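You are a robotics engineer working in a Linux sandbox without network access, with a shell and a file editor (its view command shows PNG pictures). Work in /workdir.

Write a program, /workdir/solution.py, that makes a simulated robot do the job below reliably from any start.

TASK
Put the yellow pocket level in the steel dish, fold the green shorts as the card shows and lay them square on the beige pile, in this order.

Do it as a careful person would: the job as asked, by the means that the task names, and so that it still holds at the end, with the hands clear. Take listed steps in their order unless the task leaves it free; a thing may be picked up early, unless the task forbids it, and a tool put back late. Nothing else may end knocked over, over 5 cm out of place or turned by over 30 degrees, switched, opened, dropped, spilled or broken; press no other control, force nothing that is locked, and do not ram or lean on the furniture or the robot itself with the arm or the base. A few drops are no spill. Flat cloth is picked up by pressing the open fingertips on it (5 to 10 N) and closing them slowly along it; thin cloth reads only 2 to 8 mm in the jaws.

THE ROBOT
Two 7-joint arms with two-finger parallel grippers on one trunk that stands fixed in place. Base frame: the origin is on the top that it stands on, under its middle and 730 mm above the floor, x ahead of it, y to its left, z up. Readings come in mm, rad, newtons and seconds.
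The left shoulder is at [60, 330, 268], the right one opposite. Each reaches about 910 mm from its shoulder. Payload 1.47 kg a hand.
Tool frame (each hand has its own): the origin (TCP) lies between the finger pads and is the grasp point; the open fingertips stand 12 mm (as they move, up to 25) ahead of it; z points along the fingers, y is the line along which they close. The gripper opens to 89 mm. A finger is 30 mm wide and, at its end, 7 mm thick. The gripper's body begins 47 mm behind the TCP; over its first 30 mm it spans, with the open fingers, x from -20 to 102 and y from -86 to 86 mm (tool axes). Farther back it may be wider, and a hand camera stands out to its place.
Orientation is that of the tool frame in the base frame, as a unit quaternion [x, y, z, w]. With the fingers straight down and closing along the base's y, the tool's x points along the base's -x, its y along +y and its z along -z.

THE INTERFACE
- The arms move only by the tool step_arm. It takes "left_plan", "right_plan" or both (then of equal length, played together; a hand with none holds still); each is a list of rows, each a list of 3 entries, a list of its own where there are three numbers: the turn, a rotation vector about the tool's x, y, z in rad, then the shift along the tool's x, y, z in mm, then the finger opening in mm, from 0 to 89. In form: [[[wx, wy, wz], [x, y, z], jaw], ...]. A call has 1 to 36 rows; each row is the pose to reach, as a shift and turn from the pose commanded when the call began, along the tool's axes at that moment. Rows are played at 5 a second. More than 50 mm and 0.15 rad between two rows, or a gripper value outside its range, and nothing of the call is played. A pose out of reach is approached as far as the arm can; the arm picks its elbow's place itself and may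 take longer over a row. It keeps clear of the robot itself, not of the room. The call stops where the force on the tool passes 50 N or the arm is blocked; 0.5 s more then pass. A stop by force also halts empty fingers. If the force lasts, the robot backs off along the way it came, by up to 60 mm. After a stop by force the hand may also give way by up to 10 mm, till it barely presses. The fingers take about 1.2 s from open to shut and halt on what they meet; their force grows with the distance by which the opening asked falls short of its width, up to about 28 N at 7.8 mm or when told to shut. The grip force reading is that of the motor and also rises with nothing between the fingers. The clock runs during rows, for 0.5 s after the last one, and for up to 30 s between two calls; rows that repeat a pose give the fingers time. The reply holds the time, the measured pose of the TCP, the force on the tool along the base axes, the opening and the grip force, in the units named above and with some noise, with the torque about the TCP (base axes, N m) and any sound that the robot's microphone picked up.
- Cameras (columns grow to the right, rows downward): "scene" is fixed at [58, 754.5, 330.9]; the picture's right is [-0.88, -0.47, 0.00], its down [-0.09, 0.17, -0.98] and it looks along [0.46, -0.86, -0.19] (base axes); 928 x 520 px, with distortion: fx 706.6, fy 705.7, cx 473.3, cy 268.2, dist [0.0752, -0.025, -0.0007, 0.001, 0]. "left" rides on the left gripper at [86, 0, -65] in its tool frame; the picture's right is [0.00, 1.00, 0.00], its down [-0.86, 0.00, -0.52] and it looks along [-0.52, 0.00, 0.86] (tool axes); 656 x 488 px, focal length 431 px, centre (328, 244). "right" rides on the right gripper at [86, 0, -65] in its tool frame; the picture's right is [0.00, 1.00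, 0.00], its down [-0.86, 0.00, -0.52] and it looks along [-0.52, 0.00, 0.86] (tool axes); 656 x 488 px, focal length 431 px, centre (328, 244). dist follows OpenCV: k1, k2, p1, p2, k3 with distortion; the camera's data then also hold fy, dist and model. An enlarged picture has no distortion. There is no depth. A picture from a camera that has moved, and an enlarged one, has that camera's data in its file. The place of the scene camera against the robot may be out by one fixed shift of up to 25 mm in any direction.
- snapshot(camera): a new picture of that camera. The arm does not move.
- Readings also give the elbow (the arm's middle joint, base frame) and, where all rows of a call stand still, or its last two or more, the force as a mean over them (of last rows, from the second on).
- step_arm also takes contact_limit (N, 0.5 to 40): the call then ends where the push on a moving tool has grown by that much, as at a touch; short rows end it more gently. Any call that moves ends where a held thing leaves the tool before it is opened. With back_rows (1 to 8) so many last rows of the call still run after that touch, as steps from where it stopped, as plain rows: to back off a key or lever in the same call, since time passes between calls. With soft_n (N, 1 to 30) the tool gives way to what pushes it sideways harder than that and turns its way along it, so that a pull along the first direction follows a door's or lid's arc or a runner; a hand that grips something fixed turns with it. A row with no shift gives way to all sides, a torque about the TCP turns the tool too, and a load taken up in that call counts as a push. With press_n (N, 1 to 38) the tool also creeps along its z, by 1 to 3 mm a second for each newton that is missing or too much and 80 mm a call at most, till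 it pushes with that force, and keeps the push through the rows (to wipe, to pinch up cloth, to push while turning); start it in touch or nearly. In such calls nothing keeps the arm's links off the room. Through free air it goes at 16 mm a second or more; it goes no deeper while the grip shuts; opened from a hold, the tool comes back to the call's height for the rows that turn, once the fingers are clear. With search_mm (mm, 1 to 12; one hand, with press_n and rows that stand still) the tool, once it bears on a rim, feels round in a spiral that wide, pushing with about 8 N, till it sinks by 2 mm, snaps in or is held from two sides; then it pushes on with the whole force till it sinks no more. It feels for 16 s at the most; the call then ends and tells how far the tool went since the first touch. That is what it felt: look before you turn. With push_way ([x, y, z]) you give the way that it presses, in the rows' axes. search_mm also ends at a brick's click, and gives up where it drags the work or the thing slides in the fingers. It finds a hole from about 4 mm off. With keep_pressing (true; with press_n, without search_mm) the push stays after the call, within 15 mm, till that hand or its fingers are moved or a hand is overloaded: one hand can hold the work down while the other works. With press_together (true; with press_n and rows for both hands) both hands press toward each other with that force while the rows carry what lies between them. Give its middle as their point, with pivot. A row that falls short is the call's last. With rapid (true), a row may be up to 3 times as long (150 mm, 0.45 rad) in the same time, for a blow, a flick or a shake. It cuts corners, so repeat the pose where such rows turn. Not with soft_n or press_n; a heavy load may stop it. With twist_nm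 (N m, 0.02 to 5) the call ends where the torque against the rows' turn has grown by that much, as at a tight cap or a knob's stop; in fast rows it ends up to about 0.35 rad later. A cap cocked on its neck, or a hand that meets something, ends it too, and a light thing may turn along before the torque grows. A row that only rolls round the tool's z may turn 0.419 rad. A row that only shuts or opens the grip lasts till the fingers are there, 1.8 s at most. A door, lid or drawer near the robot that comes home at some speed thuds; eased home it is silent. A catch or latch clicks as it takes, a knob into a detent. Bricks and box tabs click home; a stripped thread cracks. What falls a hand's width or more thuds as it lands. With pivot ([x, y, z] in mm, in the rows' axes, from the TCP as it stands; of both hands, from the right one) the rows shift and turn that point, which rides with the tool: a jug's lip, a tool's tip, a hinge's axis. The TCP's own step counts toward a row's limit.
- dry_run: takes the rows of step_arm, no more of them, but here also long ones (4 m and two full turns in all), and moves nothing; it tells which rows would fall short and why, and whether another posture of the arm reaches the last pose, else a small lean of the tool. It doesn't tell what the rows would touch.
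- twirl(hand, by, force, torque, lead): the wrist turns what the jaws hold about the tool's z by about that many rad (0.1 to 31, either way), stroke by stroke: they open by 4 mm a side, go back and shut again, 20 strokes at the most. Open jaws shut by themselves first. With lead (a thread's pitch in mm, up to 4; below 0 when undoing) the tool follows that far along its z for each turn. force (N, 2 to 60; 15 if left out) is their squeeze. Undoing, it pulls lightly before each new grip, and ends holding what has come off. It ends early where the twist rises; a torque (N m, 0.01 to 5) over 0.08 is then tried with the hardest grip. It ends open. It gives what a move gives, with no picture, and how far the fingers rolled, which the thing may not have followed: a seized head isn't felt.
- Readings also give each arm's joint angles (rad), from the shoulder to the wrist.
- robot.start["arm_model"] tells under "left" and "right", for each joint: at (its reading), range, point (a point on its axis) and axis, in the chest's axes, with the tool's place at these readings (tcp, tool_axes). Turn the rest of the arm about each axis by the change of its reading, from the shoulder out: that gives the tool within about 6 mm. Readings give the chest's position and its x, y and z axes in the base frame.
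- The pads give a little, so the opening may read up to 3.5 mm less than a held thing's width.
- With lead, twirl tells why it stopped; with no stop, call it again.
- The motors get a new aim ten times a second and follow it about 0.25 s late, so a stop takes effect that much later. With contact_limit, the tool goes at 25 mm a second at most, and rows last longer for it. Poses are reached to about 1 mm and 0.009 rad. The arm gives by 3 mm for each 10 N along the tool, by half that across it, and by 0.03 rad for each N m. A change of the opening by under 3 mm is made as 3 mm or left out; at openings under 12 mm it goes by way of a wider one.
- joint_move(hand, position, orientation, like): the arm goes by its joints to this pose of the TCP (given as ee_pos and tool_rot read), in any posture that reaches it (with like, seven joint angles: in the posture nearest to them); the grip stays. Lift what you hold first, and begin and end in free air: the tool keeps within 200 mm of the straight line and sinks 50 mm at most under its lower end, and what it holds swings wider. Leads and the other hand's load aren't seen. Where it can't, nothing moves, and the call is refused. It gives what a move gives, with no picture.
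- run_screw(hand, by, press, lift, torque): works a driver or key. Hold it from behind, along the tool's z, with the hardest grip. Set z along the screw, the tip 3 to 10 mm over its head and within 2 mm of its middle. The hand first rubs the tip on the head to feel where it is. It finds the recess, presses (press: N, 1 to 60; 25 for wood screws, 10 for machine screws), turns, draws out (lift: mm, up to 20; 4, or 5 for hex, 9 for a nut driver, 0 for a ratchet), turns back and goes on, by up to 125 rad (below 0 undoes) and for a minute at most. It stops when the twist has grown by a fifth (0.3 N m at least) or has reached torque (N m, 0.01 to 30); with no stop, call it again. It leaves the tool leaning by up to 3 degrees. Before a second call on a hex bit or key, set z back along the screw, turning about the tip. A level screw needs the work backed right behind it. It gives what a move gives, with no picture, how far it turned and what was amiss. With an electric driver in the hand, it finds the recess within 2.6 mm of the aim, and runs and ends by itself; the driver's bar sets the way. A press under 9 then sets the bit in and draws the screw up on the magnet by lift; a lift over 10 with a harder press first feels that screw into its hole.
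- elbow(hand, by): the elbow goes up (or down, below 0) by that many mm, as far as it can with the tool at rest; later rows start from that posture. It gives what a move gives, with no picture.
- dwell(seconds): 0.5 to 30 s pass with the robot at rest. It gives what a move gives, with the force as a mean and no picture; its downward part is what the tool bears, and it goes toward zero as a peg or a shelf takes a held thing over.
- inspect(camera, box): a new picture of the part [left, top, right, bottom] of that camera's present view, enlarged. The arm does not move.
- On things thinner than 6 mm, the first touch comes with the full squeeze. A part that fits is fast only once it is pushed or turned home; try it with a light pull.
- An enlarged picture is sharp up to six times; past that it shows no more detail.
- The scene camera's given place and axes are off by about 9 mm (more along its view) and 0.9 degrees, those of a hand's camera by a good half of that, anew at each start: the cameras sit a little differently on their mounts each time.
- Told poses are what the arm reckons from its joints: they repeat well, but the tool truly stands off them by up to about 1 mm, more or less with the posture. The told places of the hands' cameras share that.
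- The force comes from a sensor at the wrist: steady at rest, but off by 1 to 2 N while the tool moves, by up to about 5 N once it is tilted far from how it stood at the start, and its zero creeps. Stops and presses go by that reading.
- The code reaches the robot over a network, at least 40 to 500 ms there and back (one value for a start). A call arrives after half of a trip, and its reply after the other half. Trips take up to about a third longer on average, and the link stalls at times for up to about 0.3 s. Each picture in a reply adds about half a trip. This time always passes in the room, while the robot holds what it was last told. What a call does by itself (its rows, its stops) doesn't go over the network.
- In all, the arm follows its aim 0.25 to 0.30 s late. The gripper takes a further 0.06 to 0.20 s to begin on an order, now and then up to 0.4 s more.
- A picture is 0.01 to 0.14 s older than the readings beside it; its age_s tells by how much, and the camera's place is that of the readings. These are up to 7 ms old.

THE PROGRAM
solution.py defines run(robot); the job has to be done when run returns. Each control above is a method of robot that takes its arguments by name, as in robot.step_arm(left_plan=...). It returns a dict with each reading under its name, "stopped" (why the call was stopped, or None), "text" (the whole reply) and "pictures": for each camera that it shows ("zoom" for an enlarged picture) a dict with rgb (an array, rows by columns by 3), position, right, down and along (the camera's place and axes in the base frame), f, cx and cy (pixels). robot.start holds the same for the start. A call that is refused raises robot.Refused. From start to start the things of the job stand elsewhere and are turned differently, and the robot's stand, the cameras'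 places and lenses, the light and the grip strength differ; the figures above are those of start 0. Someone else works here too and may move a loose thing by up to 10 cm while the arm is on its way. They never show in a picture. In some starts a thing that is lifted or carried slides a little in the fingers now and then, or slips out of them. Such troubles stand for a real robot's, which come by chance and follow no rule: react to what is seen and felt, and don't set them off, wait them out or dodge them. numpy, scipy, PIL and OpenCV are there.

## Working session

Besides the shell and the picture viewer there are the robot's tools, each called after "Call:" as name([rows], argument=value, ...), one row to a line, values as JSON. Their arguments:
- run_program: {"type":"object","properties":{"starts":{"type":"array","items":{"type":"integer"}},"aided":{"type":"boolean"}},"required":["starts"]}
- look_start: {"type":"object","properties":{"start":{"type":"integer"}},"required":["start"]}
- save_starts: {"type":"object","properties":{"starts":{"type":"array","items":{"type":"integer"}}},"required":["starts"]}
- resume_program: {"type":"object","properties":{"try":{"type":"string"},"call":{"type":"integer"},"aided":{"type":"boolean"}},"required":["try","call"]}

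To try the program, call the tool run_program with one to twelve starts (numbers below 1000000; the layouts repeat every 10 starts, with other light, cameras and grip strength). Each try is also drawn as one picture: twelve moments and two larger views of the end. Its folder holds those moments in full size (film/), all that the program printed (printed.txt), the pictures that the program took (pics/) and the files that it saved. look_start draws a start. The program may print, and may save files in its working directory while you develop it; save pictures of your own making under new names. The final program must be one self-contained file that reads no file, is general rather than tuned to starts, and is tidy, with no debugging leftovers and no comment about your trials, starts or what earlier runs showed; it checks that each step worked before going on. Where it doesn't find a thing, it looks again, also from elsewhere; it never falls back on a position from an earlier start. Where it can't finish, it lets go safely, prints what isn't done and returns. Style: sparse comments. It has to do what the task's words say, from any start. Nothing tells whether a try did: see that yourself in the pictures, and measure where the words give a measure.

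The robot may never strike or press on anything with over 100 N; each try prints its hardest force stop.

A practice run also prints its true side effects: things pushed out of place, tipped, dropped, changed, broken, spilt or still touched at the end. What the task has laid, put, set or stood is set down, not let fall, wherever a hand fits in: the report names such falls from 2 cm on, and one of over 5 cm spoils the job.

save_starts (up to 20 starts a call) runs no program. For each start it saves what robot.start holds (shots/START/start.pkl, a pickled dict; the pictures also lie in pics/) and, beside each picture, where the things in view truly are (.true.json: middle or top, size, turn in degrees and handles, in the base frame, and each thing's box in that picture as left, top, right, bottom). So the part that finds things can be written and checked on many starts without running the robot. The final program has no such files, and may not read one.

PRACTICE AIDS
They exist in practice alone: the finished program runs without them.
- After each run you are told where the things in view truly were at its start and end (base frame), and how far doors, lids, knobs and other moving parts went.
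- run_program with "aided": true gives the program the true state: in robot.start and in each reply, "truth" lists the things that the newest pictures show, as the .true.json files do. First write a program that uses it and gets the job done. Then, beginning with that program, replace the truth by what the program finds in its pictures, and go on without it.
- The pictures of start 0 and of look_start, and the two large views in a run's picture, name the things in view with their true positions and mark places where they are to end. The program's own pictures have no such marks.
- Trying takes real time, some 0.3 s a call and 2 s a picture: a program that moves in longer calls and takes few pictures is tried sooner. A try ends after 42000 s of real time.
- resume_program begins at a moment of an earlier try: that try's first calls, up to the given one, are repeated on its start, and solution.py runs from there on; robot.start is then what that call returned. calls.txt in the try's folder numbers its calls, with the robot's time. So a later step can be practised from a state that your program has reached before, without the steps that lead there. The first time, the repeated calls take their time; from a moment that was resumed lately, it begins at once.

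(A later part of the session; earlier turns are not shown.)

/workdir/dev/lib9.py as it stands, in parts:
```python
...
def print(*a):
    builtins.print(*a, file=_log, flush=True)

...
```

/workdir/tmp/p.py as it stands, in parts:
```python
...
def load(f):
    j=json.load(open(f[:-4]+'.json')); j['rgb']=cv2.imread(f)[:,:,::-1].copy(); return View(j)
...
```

```bash
cd /workdir; head -c 1500 runs/045_start278/calls.txt; echo; wc -l runs/045_start278/calls.txt; ls runs/045_start278/pics | head -20; ls runs/045_start278/film; cat tmp/cl.py; cat src/e_site.py
```

```text
1 3.2 s joint_move
2 7.1 s joint_move
3 8.3 s step_arm
4 8.6 s snapshot
5 11.0 s joint_move
6 13.7 s joint_move
7 14.1 s snapshot
8 18.1 s joint_move
9 18.4 s snapshot
10 21.8 s joint_move
11 22.1 s snapshot
12 25.9 s joint_move
13 26.2 s snapshot
14 29.3 s joint_move
15 31.6 s joint_move
16 31.8 s snapshot
17 35.9 s joint_move
18 36.2 s snapshot
19 38.6 s joint_move
20 39.0 s snapshot
21 42.1 s joint_move
22 42.4 s snapshot
23 44.8 s joint_move
24 46.3 s step_arm
25 46.6 s dry_run
26 47.1 s dry_run
27 47.4 s snapshot
28 47.9 s dry_run
29 49.3 s step_arm
30 51.5 s step_arm
31 53.9 s step_arm
32 57.4 s step_arm
33 60.2 s step_arm
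34 62.0 s step_arm
35 63.7 s step_arm
36 65.5 s joint_move
37 65.8 s snapshot
38 68.2 s joint_move
39 71.3 s joint_move
40 71.6 s snapshot
41 74.6 s joint_move
42 76.8 s joint_move
43 78.3 s step_arm
44 78.8 s dry_run
45 79.1 s snapshot
46 80.9 s step_arm
47 82.3 s step_arm
48 91.5 s step_arm
49 92.1 s dry_run
50 100.1 s step_arm
51 103.3 s joint_move
52 103.6 s snapshot
53 106.6 s joint_move
54 108.0 s step_arm
55 108.3 s dry_run
56 108.6 s snapshot
57 110.4 s step_arm
58 111.8 s step_arm
59 113.3 s step_arm
60 118.5 s step_arm
61 119.1 s dry_run
62 122.5 s step_arm
63 124.2 s step_arm
64 128.4 s step_arm
65 130.5 s step_arm
66 132.4 s step_arm
67 136.6 s joint_move
68 137.0 s snapshot
69 139.2 s joint_move
70 140.6 s step_arm
71 140.9 s dry_run
72 141.2 s snapshot
73 143.1 s step_arm
74 144.5 s step_arm
75 150.2 s step_arm
76 150.9 s dry_run
77 155.
611 runs/045_start278/calls.txt
000_left.json
000_left.png
000_right.json
000_right.png
000_scene.json
000_scene.png
005_right.json
005_right.png
009_left.json
009_left.png
011_left.json
011_left.png
014_left.json
014_left.png
016_left.json
016_left.png
020_right.json
020_right.png
023_right.json
023_right.png
00_0s.png
01_42s.png
02_92s.png
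03_139s.png
04_205s.png
05_292s.png
06_468s.png
07_650s.png
08_807s.png
09_948s.png
10_1175s.png
11_1348s.png
import sys,glob,os
def show(run,s,a,b):
    d=f'/workdir/runs/{run}_start{s}'
    C=[l.split() for l in open(d+'/calls.txt') if l[0].isdigit()]
    P=[int(os.path.basename(f)[:3]) for f in sorted(glob.glob(d+'/pics/*.png')) if '000_' not in f]
    S=[i for i,c in enumerate(C) if c[3]=='snapshot']
    m=dict(zip(P,S)); inv={v:k for k,v in m.items()}
    print('==',s,len(P),len(S),' '.join((f'[{inv[i]}]' if i in inv else C[i][3][0]+'%.1f'%(float(C[i][1])-float(C[i-1][1]))) for i in range(m[a],m[b]+1)))
for a in eval(sys.argv[1]): show(*a)


# Room to work

# In a frame of its own: the hands' stations as (x, y, z, heading), the table that the cloth sweeps, and the next grips.
Lay = namedtuple("Lay", "stations cloth then")


def both(x, span, z):
    return {"left": (x, span / 2, z, -90), "right": (x, -span / 2, z, 90)}


def trail_lay(hand):
    s = SIDE[hand]
    stations = [{hand: (0, s * y, z, -s * 90)} for y, z in ((-280, 625), (60, 510), (330, 300))]
    return Lay(stations, [(-50, -s * 200), (50, -s * 200), (110, s * 150), (0, s * 300), (-110, s * 150)],
               {**stations[-1], OTHER[hand]: (0, -s * 90, 30, s * 90)})


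def diagonal_lay(hand, span=480):
    s = SIDE[hand]
    stations = [both(-295, span, 520), both(-385, min(span, 450), 500), both(-55, span, 260), both(0, span, 75)]
    return Lay(stations, [(20, s * 260), (-370, s * 190), (-260, -s * 30), (-120, -s * 240), (20, -s * 260)],
               {**stations[-1], hand: (-300, s * 150, 30, 0)})


def hem_lay(span=480):
    stations = [both(260, span, 540), both(450, span, 490), both(230, span, 380), both(115, min(span, 400), 235), both(80, min(span, 350), 90)]
    return Lay(stations, [(470, 190), (250, 240), (60, 200), (60, -200), (250, -240), (470, -190)], both(400, 310, 30))


def waist_lay(span=315):
    stations = [both(-250, span, 560), both(-460, span, 505), both(-445, span, 478), both(0, span, 34)]
    return Lay(stations, [(30, 178), (-200, 240), (-410, 245), (-435, 0), (-410, -245), (-200, -240), (30, -178)],
               {"left": (-415, -25, 30, 0), "right": (-8, 0, 30, 180)})


def loose_lay(hands):
    stations = [{hand: (x, SIDE[hand] * 130 * (len(hands) - 1), z, -SIDE[hand] * 90) for hand in hands} for x, z in ((-300, 420), (-100, 80))]
    return Lay(stations, waist_lay().cloth, {})


def centre_lay(span=430):
    """Skims the table at first, which draws the lower leg out."""
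    low = V.get("low", 285)
    stations = [{"left": (-span / 2, y, z, 0), "right": (span / 2, y, z - drop, 180)}
                for y, z, drop in ((-150, 380, 60), (-350, 335, 72), (-345, low, 72), (-250, low - 65, 58), (0, 36, 0))]
    return Lay(stations, [(-240, 20), (-220, -350), (40, -350), (250, -280), (250, 20)],
               {"left": (-4, -6, 30, 90), "right": (-18, -190, 30, 90)})


def on_fold(right, x, z):
    """The hands' places on the second fold, with the right one at `right` from the left one."""
    return {hand: (*(FOLD_GRIP + [x, 0] + offset), PILE_TOP + z, 90) for hand, offset in zip(HANDS, (0, right))}


def half_lay(right):
    """Ends with the shorts on the outline FOLDED."""
    stations = [on_fold(right, x, z) for x, z in ((190, 315), (256, 288), (250, 243), (25, 66), (0, HOLD))]
    return Lay(stations, [*FOLDED, (280, -190), (280, 0)], {})


def over(value, limit, scale):
    return (np.maximum(value - limit, 0) / scale) ** 2


def off_wall(x, heading):
    """How far the body and camera of an upright hand stay from the back wall."""
    ahead, aside = np.cos(np.radians(heading)), np.abs(np.sin(np.radians(heading)))
    return BACK_WALL - x - np.maximum(115 * ahead + 35 * aside, 30 * np.abs(ahead) + 88 * aside)


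def filled(polygon, step=60):
    hull = cv2.convexHull(np.float32(polygon))[:, 0]
    grid = grid_about(middle(hull), 420, step).reshape(-1, 2)
    return np.vstack([hull, resampled(hull, step), grid[inside(hull, grid)]])


def turned(vectors, yaws):
    c, s = np.cos(np.radians(yaws)), np.sin(np.radians(yaws))
    return np.stack([c * vectors[..., 0] - s * vectors[..., 1], s * vectors[..., 0] + c * vectors[..., 1]], -1)


def placed(origins, yaws, local):
    """Local points in each of many frames."""
    return origins[:, None] + turned(np.atleast_2d(local), yaws[:, None])


def trailing(grips, yaws, pulls, lengths):
    """The grips and directions that the folded shorts go through in a straight pull that ends at these."""
    off = np.tan(np.radians(yaws + DRAG_WAY - pulls) / 2)
    return [(grips - s[:, None] * way(pulls).T, pulls - DRAG_WAY + 2 * np.degrees(np.arctan(off * np.exp(s / DRAG_LENGTH))))
            for s in np.linspace(lengths, 0, 4)]


def ranked(origins, yaws, cost, count=6):
    """The numbers of the cheapest frames that differ from each other."""
    for _ in range(count):
        best = np.argmin(cost)
        log("   place", origins[best], "%.0f" % yaws[best], "cost %.1f" % cost.min())  #dev
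        yield best
        cost = np.where((norm(origins - origins[best]) < 35) & (np.abs(yaws - yaws[best]) < 12), np.inf, cost)


class Site:
    """What stands on the table, and what it costs to bring cloth or hands near it."""

    def __init__(self, chain, card, dish, pile):
        self.chain, self.card, self.dish, self.pile = chain, card, dish, pile

    def off_pile(self, points):
        low, high = FOLDED.min(0), FOLDED.max(0)
        return Frame(self.pile.out((low + high) / 2), self.pile.yaw).beyond(points, high - low)

    def floor(self, xy):
        return PILE_TOP if self.off_pile(xy) < 30 else LEVEL[2] + 5 if self.dish.beyond(xy, DISH) < 35 else 0.0

    def clear(self, xy):
        """Whether a hand can go down there."""
        return (xy[0] < WORK_DEPTH + 45 and self.card.beyond(xy, CARD) > 35 and self.dish.beyond(xy, DISH) > 25 and norm(xy) > 115
                and all(norm(xy - chain.shoulder[:2]) > 125 for chain in self.chain.values()))

    def hindrance(self, points, mind_pile=True):
        cost = over(-self.card.beyond(points, CARD), -15, 8) + over(points[..., 0], WORK_DEPTH + 70, 10)
        cost += over(-self.dish.beyond(points, DISH), -15, 25) + mind_pile * over(-self.off_pile(points), 0, 50)
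        cost += over(-points[..., 1], max(370, 70 - self.dish.origin[1]), 25)
        for post in (np.zeros(2), *(chain.shoulder[:2] for chain in self.chain.values())):
            cost += over(-norm(points - post), -70, 20) + over(-norm(points - post), -150, 120)
        return cost.max(-1) + 3 * cost.mean(-1)

    def effort(self, origins, yaws, station, tight=False):
        aloof, apart, tilt, care = (168, 0, 36, 0.08) if tight else (235, 175, 18, 1)
        places = {hand: placed(origins, yaws, entry)[:, 0] for hand, entry in station.items()}
        cost = np.zeros(len(origins))
        for hand, (_, _, z, heading) in station.items():
            chain, xy = self.chain[hand], places[hand]
            out = xy - chain.shoulder[:2]
            reach = norm(out) + 1e-6
            p = np.c_[xy, np.full(len(xy), z)]
            upright = chain.excess(p, DOWN)
            lean = np.sign(upright) * np.radians(tilt + z / 25)
            leaning = chain.excess(p, np.c_[out * (np.sin(lean) / reach)[:, None], -np.cos(lean)])
            cost += care * over(np.abs(upright), 0, 25 + z / 5)
            cost += over(leaning * np.sign(upright), 0, 6)
            cost += over(xy[:, 0], WORK_DEPTH, 5) + over(-off_wall(xy[:, 0], yaws + heading), -20, 4)
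            cost += over(-xy[:, 0], -60, 6) + over(-reach, -140, 6)
            cost += over(-norm(xy), -130, 6) + over(-norm(xy - self.chain[OTHER[hand]].shoulder[:2]), -aloof, 10)
            cost += over(np.abs(yaws + heading - chain.bearing(xy)), 160, 2)
            if z < CARD_TOP:
                cost += over(-self.card.beyond(xy, CARD), -75, 6)
            if z < 40:
                cost += over(-self.dish.beyond(xy, DISH), -70, 8) + over(-self.off_pile(xy), -45, 15)
            for other, room in ((self.chain[OTHER[hand]].shoulder[:2], 120), (places.get(OTHER[hand]), apart)):
                if other is not None:
                    other = other - chain.shoulder[:2]
                    nearest = np.clip((other * out).sum(1) / reach ** 2, 0, 1)[:, None] * out
                    cost += over(-norm(other - nearest), -room, 6)
        return cost

    def strain(self, hand, xy, heading=None):
        """The effort of one grip on the table."""
        heading = self.chain[hand].bearing(xy) if heading is None else heading
        return self.effort(xy[None], np.zeros(1), {hand: (0, 0, 50, heading)})[0]

    def cost(self, lay, origins, yaws):
        return (sum(self.effort(origins, yaws, station) for station in (*lay.stations, lay.then))
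                + self.hindrance(placed(origins, yaws, filled(lay.cloth))))

    def places(self, lay):
        """Frames in which a lay has room, the best first."""
        x, y, yaws = np.mgrid[20:WORK_DEPTH + 1:15, -480:400:15, -48:49:8].reshape(3, -1)
        origins = np.c_[x, y]
        keep = np.argsort(sum(self.effort(origins, yaws, station) for station in (lay.then, lay.stations[1], lay.stations[-1])))[:5000]
        origins, yaws = origins[keep], yaws[keep]
        return (Frame(origins[i], yaws[i]) for i in ranked(origins, yaws, self.cost(lay, origins, yaws) + (yaws / 40) ** 2))

    def tracks(self, lay):
        """Ways from where the last fold can be laid down to the top of the pile, the best first.

        Each is two lists of frames: both hands draw the shorts through the first, the left hand alone through the second.
        Some pull is wanted, as it draws the outer hem corner out.
        """
        rng, count = np.random.default_rng(0), 25000
        askew, pushed = rng.normal(0, 1.5, count), rng.uniform(3, 28, count) * (rng.random(count) < 0.4)
        lengths = 260 * rng.random((2, count)) ** 1.5 * (rng.random((2, count)) < 0.6)
        pulls = self.pile.yaw + rng.uniform(60, 170, (2, count))
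        alone = trailing(np.tile(self.pile.out(FOLD_GRIP), (count, 1)), self.pile.yaw + askew, pulls[1], lengths[1])
        free = trailing(*alone[0], pulls[0], lengths[0])
        leads = np.linspace(LAY_LAG - pushed, np.where(pushed > 0, PUSH_LAG, LAY_LAG), len(free))
        together = [(grips, yaws + lead) for (grips, yaws), lead in zip(free + free[-1:], [*leads, LAY_LAG + 1.3 * (pushed > 0)])]
        together, alone = ([(grips - turned(FOLD_GRIP, yaws), yaws) for grips, yaws in part] for part in (together, alone))
        cost = sum(self.effort(*together[0], station, True) for station in lay.stations)
        cost += sum(self.effort(*state, lay.stations[-1], True) for state in together[2:]) / 2
        cost += np.max([self.hindrance(placed(*state, filled(lay.cloth)), False) for state in (*together[:2], *alone[:2])], axis=0)
        cost += sum(over(np.abs(pull - part[0][1] - DRAG_WAY), 35, 8) for pull, part in zip(pulls, (together, alone)))
        cost += (askew / 1.5) ** 2 + (pushed / 12) ** 2 + 1.5 * (pushed > 0) + (lengths[0] + 1.5 * lengths[1]) / 60 + (lengths[1] > 0)
        cost += over(-lengths.sum(0), -90, 40)
        for i in ranked(*together[0], cost):
            log("   track askew %.1f pushed %.0f" % (askew[i], pushed[i]), "lengths", lengths[:, i], "pulls", pulls[:, i] - self.pile.yaw)  #dev
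            yield [[Frame(origins[i], yaws[i]) for origins, yaws in part] for part in (together, alone)]
```

```bash
cd /workdir; ls runs/045_start278/pics | grep png | tr '\n' ' '; echo; python3 tmp/cl.py "[('045',278,431,476)]"; python3 tmp/seq.py 045 2>&1 | head -40; cat tmp/seq.py
```

```text
000_left.png 000_right.png 000_scene.png 005_right.png 009_left.png 011_left.png 014_left.png 016_left.png 020_right.png 023_right.png 025_right.png 028_right.png 033_right.png 047_right.png 051_left.png 057_right.png 067_left.png 072_left.png 087_right.png 092_right.png 107_left.png 112_right.png 113_left.png 132_right.png 148_left.png 166_left.png 170_right.png 174_left.png 178_left.png 186_right.png 191_right.png 204_left.png 208_left.png 223_left.png 228_right.png 229_left.png 246_right.png 260_left.png 277_left.png 280_right.png 301_left.png 320_left.png 324_left.png 326_left.png 341_right.png 345_right.png 357_left.png 361_left.png 374_left.png 379_right.png 380_left.png 398_right.png 414_left.png 431_left.png 435_right.png 439_left.png 443_left.png 472_left.png 474_left.png 476_left.png 488_right.png 492_right.png 505_left.png 512_left.png 519_right.png 523_right.png 536_left.png 541_left.png 545_left.png 557_right.png 561_right.png 575_left.png 580_right.png 590_left.png 594_left.png 605_right.png 610_left.png 616_left.png 617_right.png 635_right.png 650_left.png 665_left.png 668_right.png 
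== 278 80 80 [431] j4.4 j2.7 [435] s1.2 j2.6 j3.0 [439] j4.5 s1.6 d0.2 [443] s2.1 s3.2 s1.9 s1.6 s13.7 s1.9 s1.6 s9.3 s1.8 s1.5 s9.3 s1.8 s1.5 s9.3 s1.5 s1.8 s1.5 s9.3 s1.2 s1.5 s1.8 s8.9 d0.4 s7.9 s2.3 j3.1 [472] j2.4 [474] j3.0 [476]
260 496 L 479 W 288 A 121 hip -250 hem -299 ins -14 waist -183 ok
261 169 L 486 W 270 A 119 hip -242 hem -291 ins -15 waist -191 ok
262 168 L 460 W 276 A 113 hip -244 hem -293 ins -13 waist -189 ok
263 166 L 488 W 276 A 121 hip -252 hem -286 ins -3 waist -198 ok
264 164 L 477 W 274 A 120 hip -250 hem -283 ins -3 waist -192 ok
265 167 L 489 W 266 A 121 hip -249 hem -272 ins 11 waist -243 ok
265 265 L 479 W 253 A 119 hip -289 hem -267 ins 6 waist -196 BAD
265 438 L 492 W 266 A 120 hip -246 hem -279 ins 2 waist -196 ok
266 168 L 487 W 263 A 116 hip -243 hem -280 ins -5 waist -198 ok
267 164 L 484 W 263 A 120 hip -240 hem -288 ins -3 waist -204 ok
267 348 L 487 W 275 A 120 hip -244 hem -290 ins -18 waist -185 ok
267 466 L 490 W 271 A 119 hip -242 hem -292 ins -10 waist -177 ok
268 448 L 481 W 256 A 110 hip -234 hem -276 ins -5 waist -174 ok
269 161 L 475 W 260 A 111 hip -240 hem -274 ins -10 waist -195 ok
271 169 L 472 W 267 A 115 hip -245 hem -285 ins -5 waist -188 ok
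271 343 L 470 W 274 A 116 hip -251 hem -295 ins -13 waist -193 ok
278 170 L 481 W 247 A 107 hip -231 hem -256 ins 6 waist -186 BAD
278 280 L 470 W 268 A 112 hip -244 hem -284 ins -16 waist -186 ok
278 435 L 493 W 248 A 113 hip -231 hem -258 ins 6 waist -229 BAD
278 668 L 478 W 277 A 119 hip -259 hem -286 ins -13 waist -213 ok
exec(open('/workdir/tmp/fin.py').read().split("if __name__")[0])
def over_(v,txt,half=340,mm=2.2):
    c=v.on_level(np.array([v.c]),6)[0]; im=rect(v,c,0,half,mm,6); cv2.putText(im,txt,(3,16),0,0.55,(0,0,255),2); return im
def grid(tiles,n):
    while len(tiles)%n: tiles.append(tiles[0]*0)
    cv2.imwrite('/workdir/tmp/a.png',np.vstack([np.hstack(tiles[i:i+n]) for i in range(0,len(tiles),n)]))
if __name__=='__main__':
    tiles=[]
    for d in sorted(glob.glob(f'/workdir/runs/{sys.argv[1]}_start*')):
        P=pics(d); lastC=None; armed=False
        for f,j in P:
            z=j['position'][2]
            if abs(z-680)<5: lastC=f
            if 'left' in f[-9:] and abs(z-590)<5: armed=True; continue
            if armed and abs(z-620)<5:
                armed=False; v=load(f); o=shorts_in(v,8); e=folded_edge(o,-10 if middle(o)[1]>-100 else -45); l=e.into(o)
                L,W,(hem,ins),hip=-l[:,0].min(),-span_at(l,-275)[0],span_at(l,-400),span_at(l,-150)[0]
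                ok=445<L<505 and 250<W<295 and 100000<area(o)<126000 and hip>-266 and -50<ins<15
                print(d[-3:],os.path.basename(f)[:3],'L %.0f W %.0f A %.0f hip %.0f hem %.0f ins %.0f waist %.0f'%(L,W,area(o)/1000,hip,hem,ins,span_at(l,-30)[0]),'ok' if ok else 'BAD')
                if not ok or d[-3:] in('246','248'):
                    tiles+= [over_(load(lastC),d[-3:]+' C'),over_(v,d[-3:]+' '+os.path.basename(f)[:3]+(' ok' if ok else ' BAD'))]
    grid(tiles,6)
```

View /workdir/runs/045_start278/film.png

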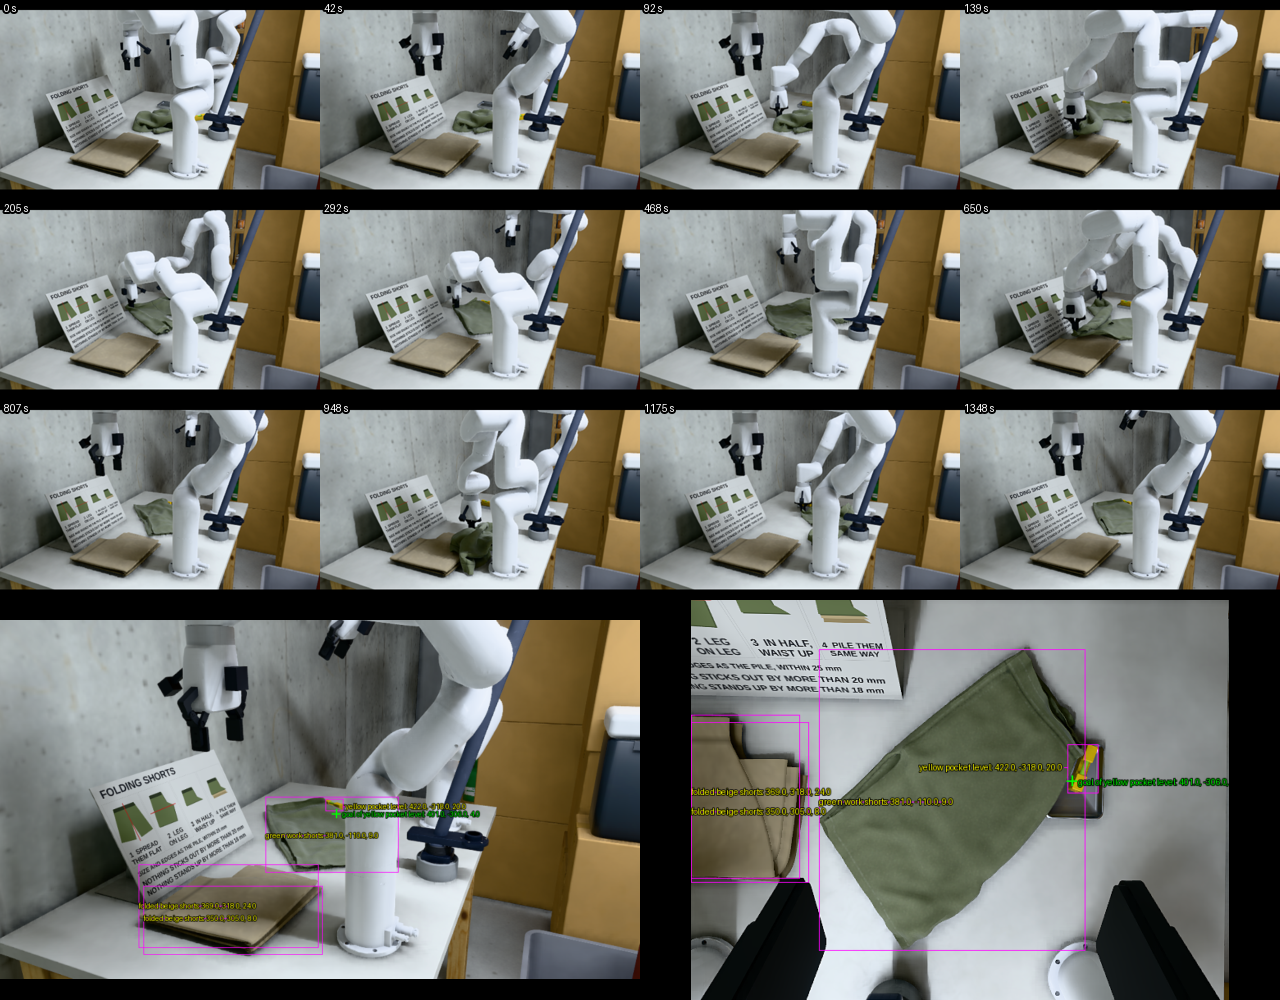

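```bash
cd /workdir; python3 - <<'E'
import cv2,json,numpy as np
d='runs/045_start278/pics/'
names=['431_left','435_right','439_left','443_left','472_left','474_left','476_left','488_right','492_right']
T=[]
for n in names:
    im=cv2.imread(d+n+'.png'); j=json.load(open(d+n+'.json'))
    print(n,np.round(j['position']),np.round(j['along'],2),np.round(j['down'],2))
    cv2.putText(im,n,(5,25),0,0.9,(0,0,255),2); T.append(cv2.resize(im,(492,366)))
cv2.imwrite('tmp/a.png',np.vstack([np.hstack(T[i:i+3]) for i in (0,3,6)]))
E
python3 tmp/cl.py "[('045',278,5,170),('045',278,170,326),('045',278,326,431),('045',278,476,668)]"
```

```text
431_left [365. 332. 590.] [-0.05 -0.   -1.  ] [-1.    0.    0.05]
435_right [ 367. -110.  620.] [ 0. -0. -1.] [-1. -0. -0.]
439_left [ 363. -105.  680.] [-0. -0. -1.] [-1.  0.  0.]
443_left [ 504. -245.  224.] [ 0.63  0.05 -0.77] [0.67 0.47 0.58]
472_left [ 363. -106.  680.] [ 0.  0. -1.] [-1.  0. -0.]
474_left [240. 203. 679.] [-0.02  0.02 -1.  ] [-1.   -0.    0.02]
476_left [367. 331. 557.] [-0.07  0.   -1.  ] [-1.    0.    0.07]
488_right [255. -39. 480.] [ 0.  0. -1.] [-1. -0. -0.]
492_right [201.  14. 235.] [ 0.07 -0.51 -0.86] [ 0.12 -0.85  0.51]
== 278 80 80 [5] j2.4 j2.7 [9] j4.0 [11] j3.4 [14] j3.8 [16] j3.1 j2.3 [20] j4.1 [23] j2.4 [25] j3.1 [28] j2.4 s1.5 d0.3 d0.5 [33] d0.5 s1.4 s2.2 s2.4 s3.5 s2.8 s1.8 s1.7 j1.8 [47] j2.4 j3.1 [51] j3.0 j2.2 s1.5 d0.5 [57] s1.8 s1.4 s9.2 d0.6 s8.0 j3.2 [67] j3.0 s1.4 d0.3 [72] s1.8 s1.4 s1.5 s5.2 d0.6 s3.4 s1.7 s4.2 s2.1 s1.9 j4.2 [87] j2.2 s1.4 d0.3 [92] s1.9 s1.4 s5.7 d0.7 s4.3 s2.4 s4.2 s2.5 s1.4 j2.7 j2.9 [107] j2.5 j3.0 s1.5 d0.3 [112] [113] s1.5 s1.5 s1.4 s4.6 d0.7 s5.1 s1.2 s1.2 s1.4 s2.5 s4.5 s2.1 s1.8 j2.8 j3.4 [132] j2.8 j3.1 s1.5 d0.3 s1.5 s1.4 s1.4 s1.8 s1.0 s1.6 j1.3 s1.2 d0.3 [148] j3.5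 s1.4 d0.2 s1.5 s1.5 s5.6 d0.6 s2.9 s1.2 s2.2 s3.9 s2.2 s1.7 j2.9 j2.2 [166] j4.3 j2.6 [170]
== 278 80 80 [170] s1.1 j2.6 j3.1 [174] j4.3 s1.5 d0.3 [178] s2.0 s23.3 d0.5 s7.8 j3.3 [186] j3.4 s1.4 d0.3 [191] s1.8 s1.4 s4.6 d0.5 s3.9 s1.3 s1.6 s4.2 s2.3 s1.9 j3.4 [204] j1.9 s1.5 d0.2 [208] s1.6 s1.5 s9.2 d0.6 s3.8 s1.3 s3.1 s5.0 s2.0 s1.4 j2.8 j2.8 [223] j2.4 j3.2 s1.4 d0.3 [228] [229] s1.8 s1.4 s1.4 s5.2 d0.6 s5.1 s1.2 s1.2 s2.4 s4.6 s2.4 s1.8 j2.6 j3.3 [246] j3.9 s1.5 d0.3 s1.2 s1.4 s1.4 s1.8 s1.1 s1.6 j2.6 j3.6 s1.3 d0.3 [260] j3.6 s1.6 d0.3 s1.4 s1.5 s5.6 d0.6 s2.8 s2.2 s3.7 s2.8 s1.6 j3.0 j2.1 [277] j4.0 j2.6 [280] j3.2 j2.0 s1.6 d0.3 s1.4 s1.5 s1.9 s5.9 s2.6 d0.3 s5.4 s3.3 s1.8 s1.1 s2.7 s1.9 s1.5 j2.5 j3.4 [301] j3.0 s2.2 d0.3 s1.8 s1.2 s2.4 s1.2 s2.4 s1.3 s2.6 s1.2 s2.6 s1.3 s2.1 s1.2 s2.0 j2.0 [320] s1.2 s1.4 [324] s1.6 [326]
== 278 80 80 [326] j2.9 s1.5 d0.3 s1.4 s3.7 s1.6 s1.4 s9.7 s3.6 d0.5 s5.0 s5.3 j3.2 [341] j3.0 s1.5 d0.3 [345] s1.8 s1.5 s5.3 d0.5 s3.9 s1.8 s4.2 s2.0 s1.5 j3.5 [357] j2.4 s1.4 d0.4 [361] s1.8 s1.4 s9.2 d0.7 s4.0 s3.0 s5.0 s2.3 s1.4 j2.6 j2.9 [374] j2.9 j3.6 s2.2 d0.3 [379] [380] s1.6 s1.4 s1.5 s4.6 d0.7 s4.6 s1.2 s1.2 s1.3 s1.2 s2.4 s4.5 s3.3 s1.8 j2.8 j3.3 [398] j3.8 s1.4 d0.3 s1.2 s1.6 s1.5 s1.4 s2.2 s1.1 s1.6 j2.8 j2.9 s1.3 d0.3 [414] j3.5 s1.4 d0.4 s1.5 s1.4 s1.5 s5.2 d0.7 s2.8 s1.3 s2.2 s3.9 s2.2 s1.7 j2.8 j2.3 [431]
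== 278 80 80 [476] j3.7 s1.5 d0.3 s1.6 s9.0 s3.6 d0.5 s5.3 s5.2 j3.2 [488] j3.6 s1.5 d0.3 [492] s1.7 s1.4 s1.5 s4.6 d0.5 s3.6 s1.7 s4.2 s2.3 s1.3 j3.6 [505] s2.2 s1.5 j2.6 j2.8 s1.4 d0.4 [512] s2.2 s13.8 d0.5 s8.2 s2.2 j3.2 [519] j3.2 s1.4 d0.3 [523] s1.8 s1.5 s1.4 s4.9 d0.5 s3.7 s1.6 s4.2 s2.0 s1.5 j3.6 [536] j3.0 d0.5 s8.0 j3.3 [541] j3.5 s1.4 d0.3 [545] s1.8 s1.5 s4.0 d0.6 s3.4 s1.6 s4.3 s2.1 s1.5 j3.6 [557] j2.7 s1.4 d0.3 [561] s1.6 s1.5 s1.4 s4.9 d0.5 s3.7 s1.2 s2.2 s4.3 s2.5 s1.4 j2.3 j3.0 [575] j3.2 j2.6 s1.5 d0.2 [580] s1.7 s1.4 s1.4 s9.7 d0.4 s8.2 s1.4 j3.2 [590] j3.4 s1.5 d0.3 [594] s1.8 s1.5 s4.8 d0.5 s3.5 s1.6 s4.4 s2.0 s2.0 j4.1 [605] s2.2 s1.4 j2.7 j3.2 [610] j3.1 j2.3 s1.4 d0.3 [616] [617] s1.8 s1.4 s1.5 s9.5 d0.7 s5.0 s1.2 s1.4 s1.3 s1.2 s1.3 s2.4 s4.5 s3.3 s1.7 j2.7 j3.3 [635] j3.9 s1.4 d0.3 s1.3 s1.4 s1.5 s1.9 s1.0 s2.1 j2.7 j3.0 s1.3 d0.3 [650] j3.6 s1.4 d0.4 s1.5 s1.4 s5.4 d0.6 s2.9 s2.2 s3.8 s2.7 s1.7 j2.9 j2.1 [665] j4.3 j2.7 [668]
```

View /workdir/tmp/a.png

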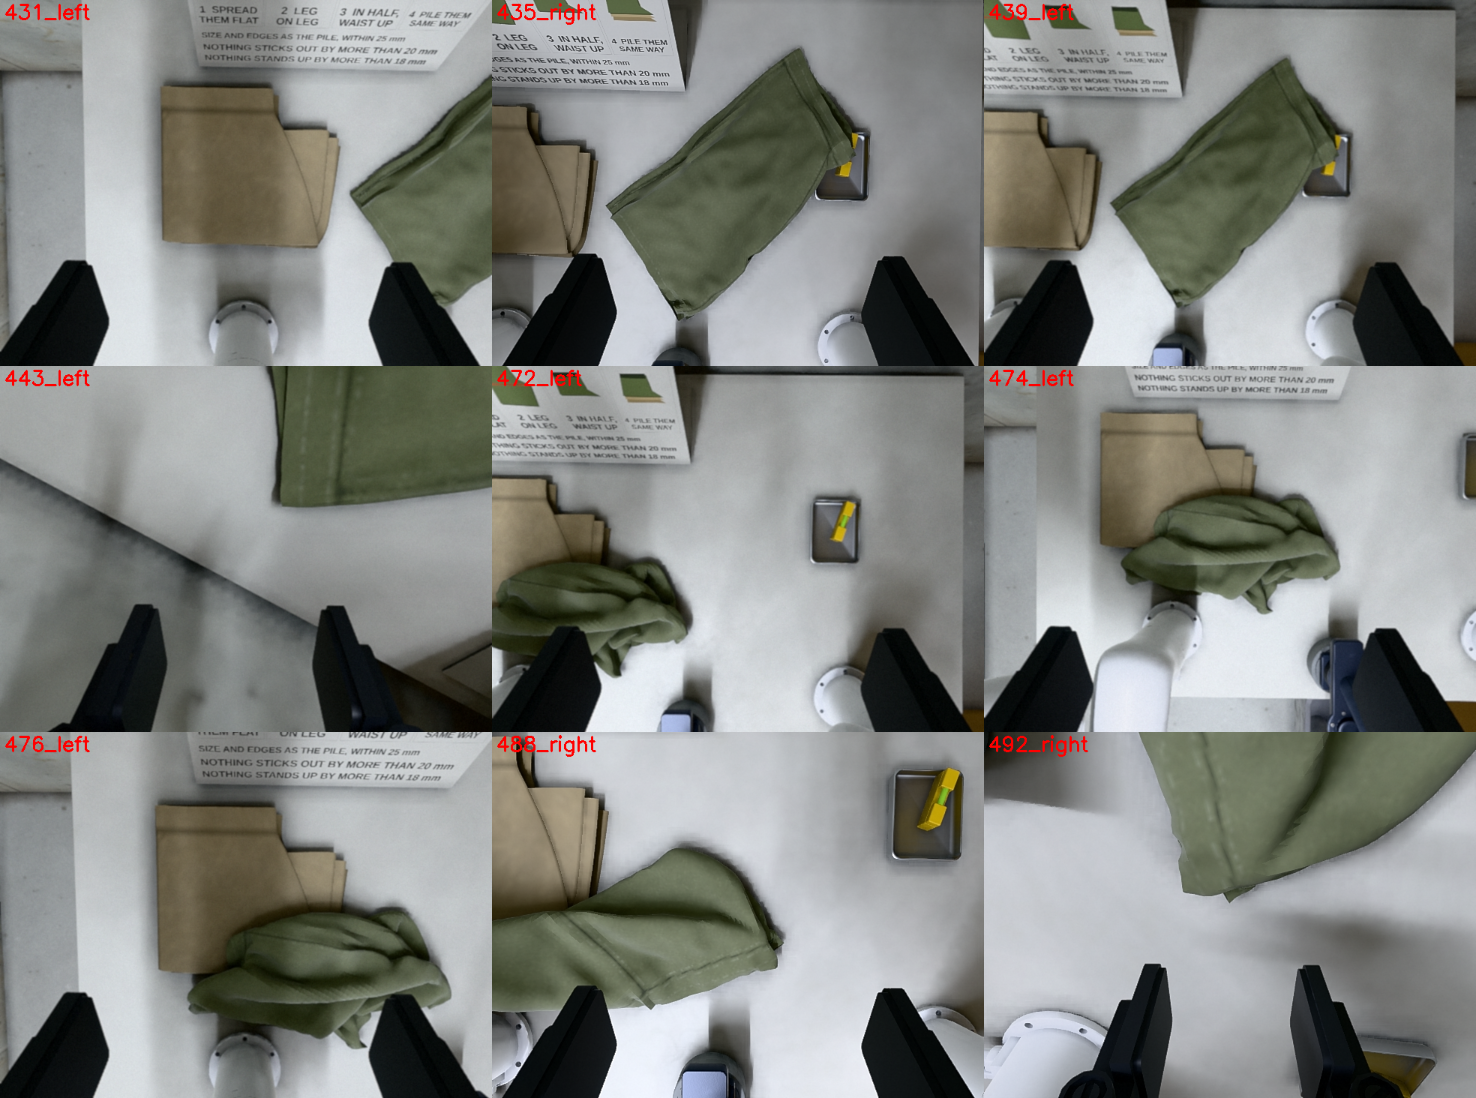

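```bash
cd /workdir; cat src/a_geo.py; cat tmp/fin.py; cat tmp/mf.py
```

```text
"""Puts the pocket level in the dish, then spreads and folds the shorts and lays them on the pile.

Lengths are in mm and angles in degrees, in the robot's base frame.
"""
from collections import namedtuple
from contextlib import suppress

import cv2
import numpy as np
from scipy.optimize import least_squares
from scipy.spatial import cKDTree
from scipy.spatial.transform import Rotation as Rot

HANDS = ("left", "right")
OTHER = {"left": "right", "right": "left"}
SIDE = {"left": 1.0, "right": -1.0}
CAMERA_AT = np.array([86.0, 0.0, -65.0])
CAMERA_TILT = 31.15
WRIST, WRIST_OFFSET, WRIST_RANGE = 247.0, 76.0, (142.0, 638.0)
DOWN = np.array([0.0, 0.0, -1.0])
OPEN = 89.0
SAFE = 300.0
WORK_DEPTH, BACK_WALL = 590.0, 700.0
PATIENCE = 1050.0  # seconds after which no new fold is begun

LEVEL = np.array([80.0, 18.0, 31.0])
DISH = np.array([130.0, 100.0, 20.0])
CARD = np.array([160.0, 420.0])
CARD_LEAN, CARD_TOP = 0.62, 260.0
PILE_TOP = 32.0
HOLD = 48.0
# Outline of a folded pair from the corner where its two folds meet: x toward the waistband, y to the left.
FOLDED = np.array([[0, 0], [-12, -265], [15, -281], [45, -290], [160, -306], [180, -300], [193, -286], [193, -210],
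                   [212, -201], [248, -200], [264, -188], [266, 0]], float)
FOLDED_BOX = np.array([[-7.0, -306.0], [266.0, 4.0]])
# Where the left hand holds the folded shorts, the way of a pull that doesn't turn them, and how soon they fall in behind any other.
FOLD_GRIP = np.array([42.5, -32.0])
DRAG_WAY, DRAG_LENGTH = 130.0, 190.0
# By how much the folded shorts lag behind the hands when laid down, and when the right hand pushes them round.
LAY_LAG, PUSH_LAG = 2.7, 18.0


class Trouble(Exception):
    """A step did not come out as it should; the job can be taken up again."""


# Geometry

def wrap(deg):
    return (deg + 180.0) % 360.0 - 180.0


def norm(v):
    return np.linalg.norm(v, axis=-1)


def unit(v):
    v = np.asarray(v, float)
    return v / (norm(v) + 1e-12)


def perp(v):
    return np.array([-v[1], v[0]])


def angle(v):
    return float(np.degrees(np.arctan2(v[1], v[0])))


def way(deg):
    return np.array([np.cos(np.radians(deg)), np.sin(np.radians(deg))])


def at(xy, z):
    return np.array([xy[0], xy[1], z], float)


def turn(axis, deg):
    return Rot.from_euler(axis, deg, degrees=True).as_matrix()


def tool(heading):
    """Fingers straight down, with the camera on the `heading` side."""
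    return turn("z", heading) @ np.diag([1.0, -1.0, -1.0])


def swung(R, toward, deg):
    """R with the fingertips swung toward a level direction."""
    return Rot.from_rotvec(np.radians(deg) * at(-perp(unit(toward)), 0)).as_matrix() @ R


def split(R):
    """The heading of a tool orientation and the rotation vector that swings it from straight down."""
    swing = Rot.align_vectors([R[:, 2]], [DOWN])[0]
    return angle(swing.inv().apply(R[:, 0])), swing.as_rotvec()


class Frame:
    """A place and a direction on the table."""

    def __init__(self, origin, yaw):
        self.origin, self.yaw = np.array(origin[:2], float), float(yaw)
        self.axes = np.array([way(yaw), way(yaw + 90)])

    def out(self, local):
        return self.origin + np.asarray(local, float) @ self.axes

    def into(self, points):
        return (np.asarray(points, float) - self.origin) @ self.axes.T

    def moved(self, by):
        return Frame(self.out(by[:2]), self.yaw + by[2])

    def beyond(self, points, size):
        """Signed distance of points from a box of that size centred here."""
        q = np.abs(self.into(points)) - np.asarray(size)[:2] / 2
        return norm(np.maximum(q, 0)) + np.minimum(q.max(-1), 0)


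def resampled(polygon, step=2.0):
    ring = np.vstack([polygon, polygon[:1]])
    s = np.r_[0, np.cumsum(norm(np.diff(ring, axis=0)))]
    t = np.arange(0, s[-1], step)
    return np.stack([np.interp(t, s, ring[:, k]) for k in (0, 1)], 1)


def area(polygon):
    return cv2.contourArea(np.float32(polygon), True)


def middle(polygon):
    m = cv2.moments(np.float32(polygon))
    return np.array([m["m10"], m["m01"]]) / m["m00"]


def fitted(shape, outline, guess):
    """The frame near `guess` in which a shape lies best on an outline, and the typical distance left."""
    tree, points = cKDTree(outline), resampled(shape, 6.0)

    def miss(p):
        return tree.query(Frame(p[:2], p[2]).out(points))[0]

    fit = least_squares(miss, [*guess.origin, guess.yaw], loss="soft_l1", f_scale=3.0, x_scale=[1, 1, 0.3], max_nfev=60)
    return Frame(fit.x[:2], fit.x[2]), float(np.mean(fit.fun))

# every look at the pile of a final-build run: the pile as found before, and the folds on it
exec(open('/workdir/tmp/p.py').read())
import os
log=lambda *a:None
def pics(d):
    T={int(l.split()[0]):float(l.split()[1]) for l in open(d+'/calls.txt') if l[0].isdigit()}
    return [(f,json.load(open(f[:-4]+'.json'))) for f in sorted(glob.glob(d+'/pics/*t.png')) if '000_' not in f]
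def tile(v,pile,txt):
    im=rect(v,pile.out([130,-150]),pile.yaw,230,1.0,44)
    for P,col in ((FOLDED,(255,80,0)),(np.array([[-9.5,-312.5],[268.5,-312.5],[268.5,4.5],[-9.5,4.5]]),(0,0,255))):
        cv2.polylines(im,[(230-(P-[130,-150])[:,::-1]).round().astype(np.int32)],True,col,1)
    cv2.putText(im,txt,(5,22),0,0.8,(0,0,255),2); return im
if __name__=='__main__':
    run,mode=sys.argv[1:3]; tiles=[]
    for d in sorted(glob.glob(f'/workdir/runs/{run}_start*')):
        pile=None; rows=[]; fresh=0
        for f,j in pics(d):
            z=j['position'][2]
            if 'left' in f[-9:] and abs(z-590)<5:
                p=find_pile(load(f))
                if p: pile=p; print(d[-3:],os.path.basename(f)[:3],'pile',fs(p))
                else: print(d[-3:],os.path.basename(f)[:3],'pile not found')
                fresh=2
            elif 'left' in f[-9:] and abs(z-558)<7 and pile and fresh:
                v=load(f); o=v.outlines(v.clear_green(),44)[0]; l=pile.into(o); fresh-=1
                fr,miss=fitted(FOLDED,o,pile); pr=np.r_[FOLDED_BOX[0]-l.min(0),l.max(0)-FOLDED_BOX[1]]
                print('   ',os.path.basename(f)[:3],'proud',pr,'size',np.ptp(l,axis=0),'turn %.1f miss %.1f untidy %.1f'%(wrap(fr.yaw-pile.yaw),miss,untidiness(o,pile)))
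                t=tile(v,pile,d[-3:]+' '+os.path.basename(f)[:3])
                if fresh==1: rows.append(t)
                else: rows[-1]=t
        tiles+=rows[-1:] if mode=='last' else rows[:-1] if '258' not in d else rows
    while len(tiles)%4: tiles.append(tiles[0]*0)
    cv2.imwrite('/workdir/tmp/a.png',np.vstack([np.hstack(tiles[i:i+4]) for i in range(0,len(tiles),4)]))
import sys,builtins,dis,types
src=open('/workdir/dev/mock.py').read()
src=src.replace("os.system('cd /workdir; cp solution.py tmp/keep_solution.py; python3 build.py ghost; cp solution.py tmp/ghost_solution.py; cp tmp/keep_solution.py solution.py')","").replace('/workdir/tmp/ghost_solution.py','/workdir/solution.py').replace("shots/{n}/","shots/181/")
src=src.split("robot=Robot(); S.FORCE")[0]
exec(src)
def names(code):
    for i in dis.get_instructions(code):
        if i.opname=='LOAD_GLOBAL': yield i.argval
    for c in code.co_consts:
        if isinstance(c,types.CodeType): yield from names(c)
used=set(names(compile(open('/workdir/solution.py').read(),'s','exec')))
print('undefined',[n for n in used if not hasattr(S,n) and not hasattr(builtins,n)])
print('unused',[n for n in vars(S) if n not in used and not n.startswith('__')])
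order=[p for p in pics if '000_' not in p[0]]
def snapshot(s,camera):
    f,j=order.pop(0) if len(order)>1 else order[0]; c=dict(j); c['rgb']=cv2.imread(f[:-5]+'.png')[:,:,::-1]; c['position']=np.array(c['position'])
    if camera not in f[-11:]: print('other camera',f)
    return {'pictures':{camera:c}}
Robot.snapshot=snapshot
step=Robot.step_arm
def step_arm(s,**kw):
    r=step(s,**kw)
    for h in S.HANDS:
        if kw.get(h+'_plan'): r[h+'_finger_gap']=kw[h+'_plan'][-1][2] or (18 if s.calls<14 else 5)
        r[h+'_force']=[0,0,kw.get('press_n',0)]
    return r
Robot.step_arm=step_arm
robot=Robot(); S.run(robot); print('done',robot.calls,robot.r['time_s'],'pictures left',len(order))
```

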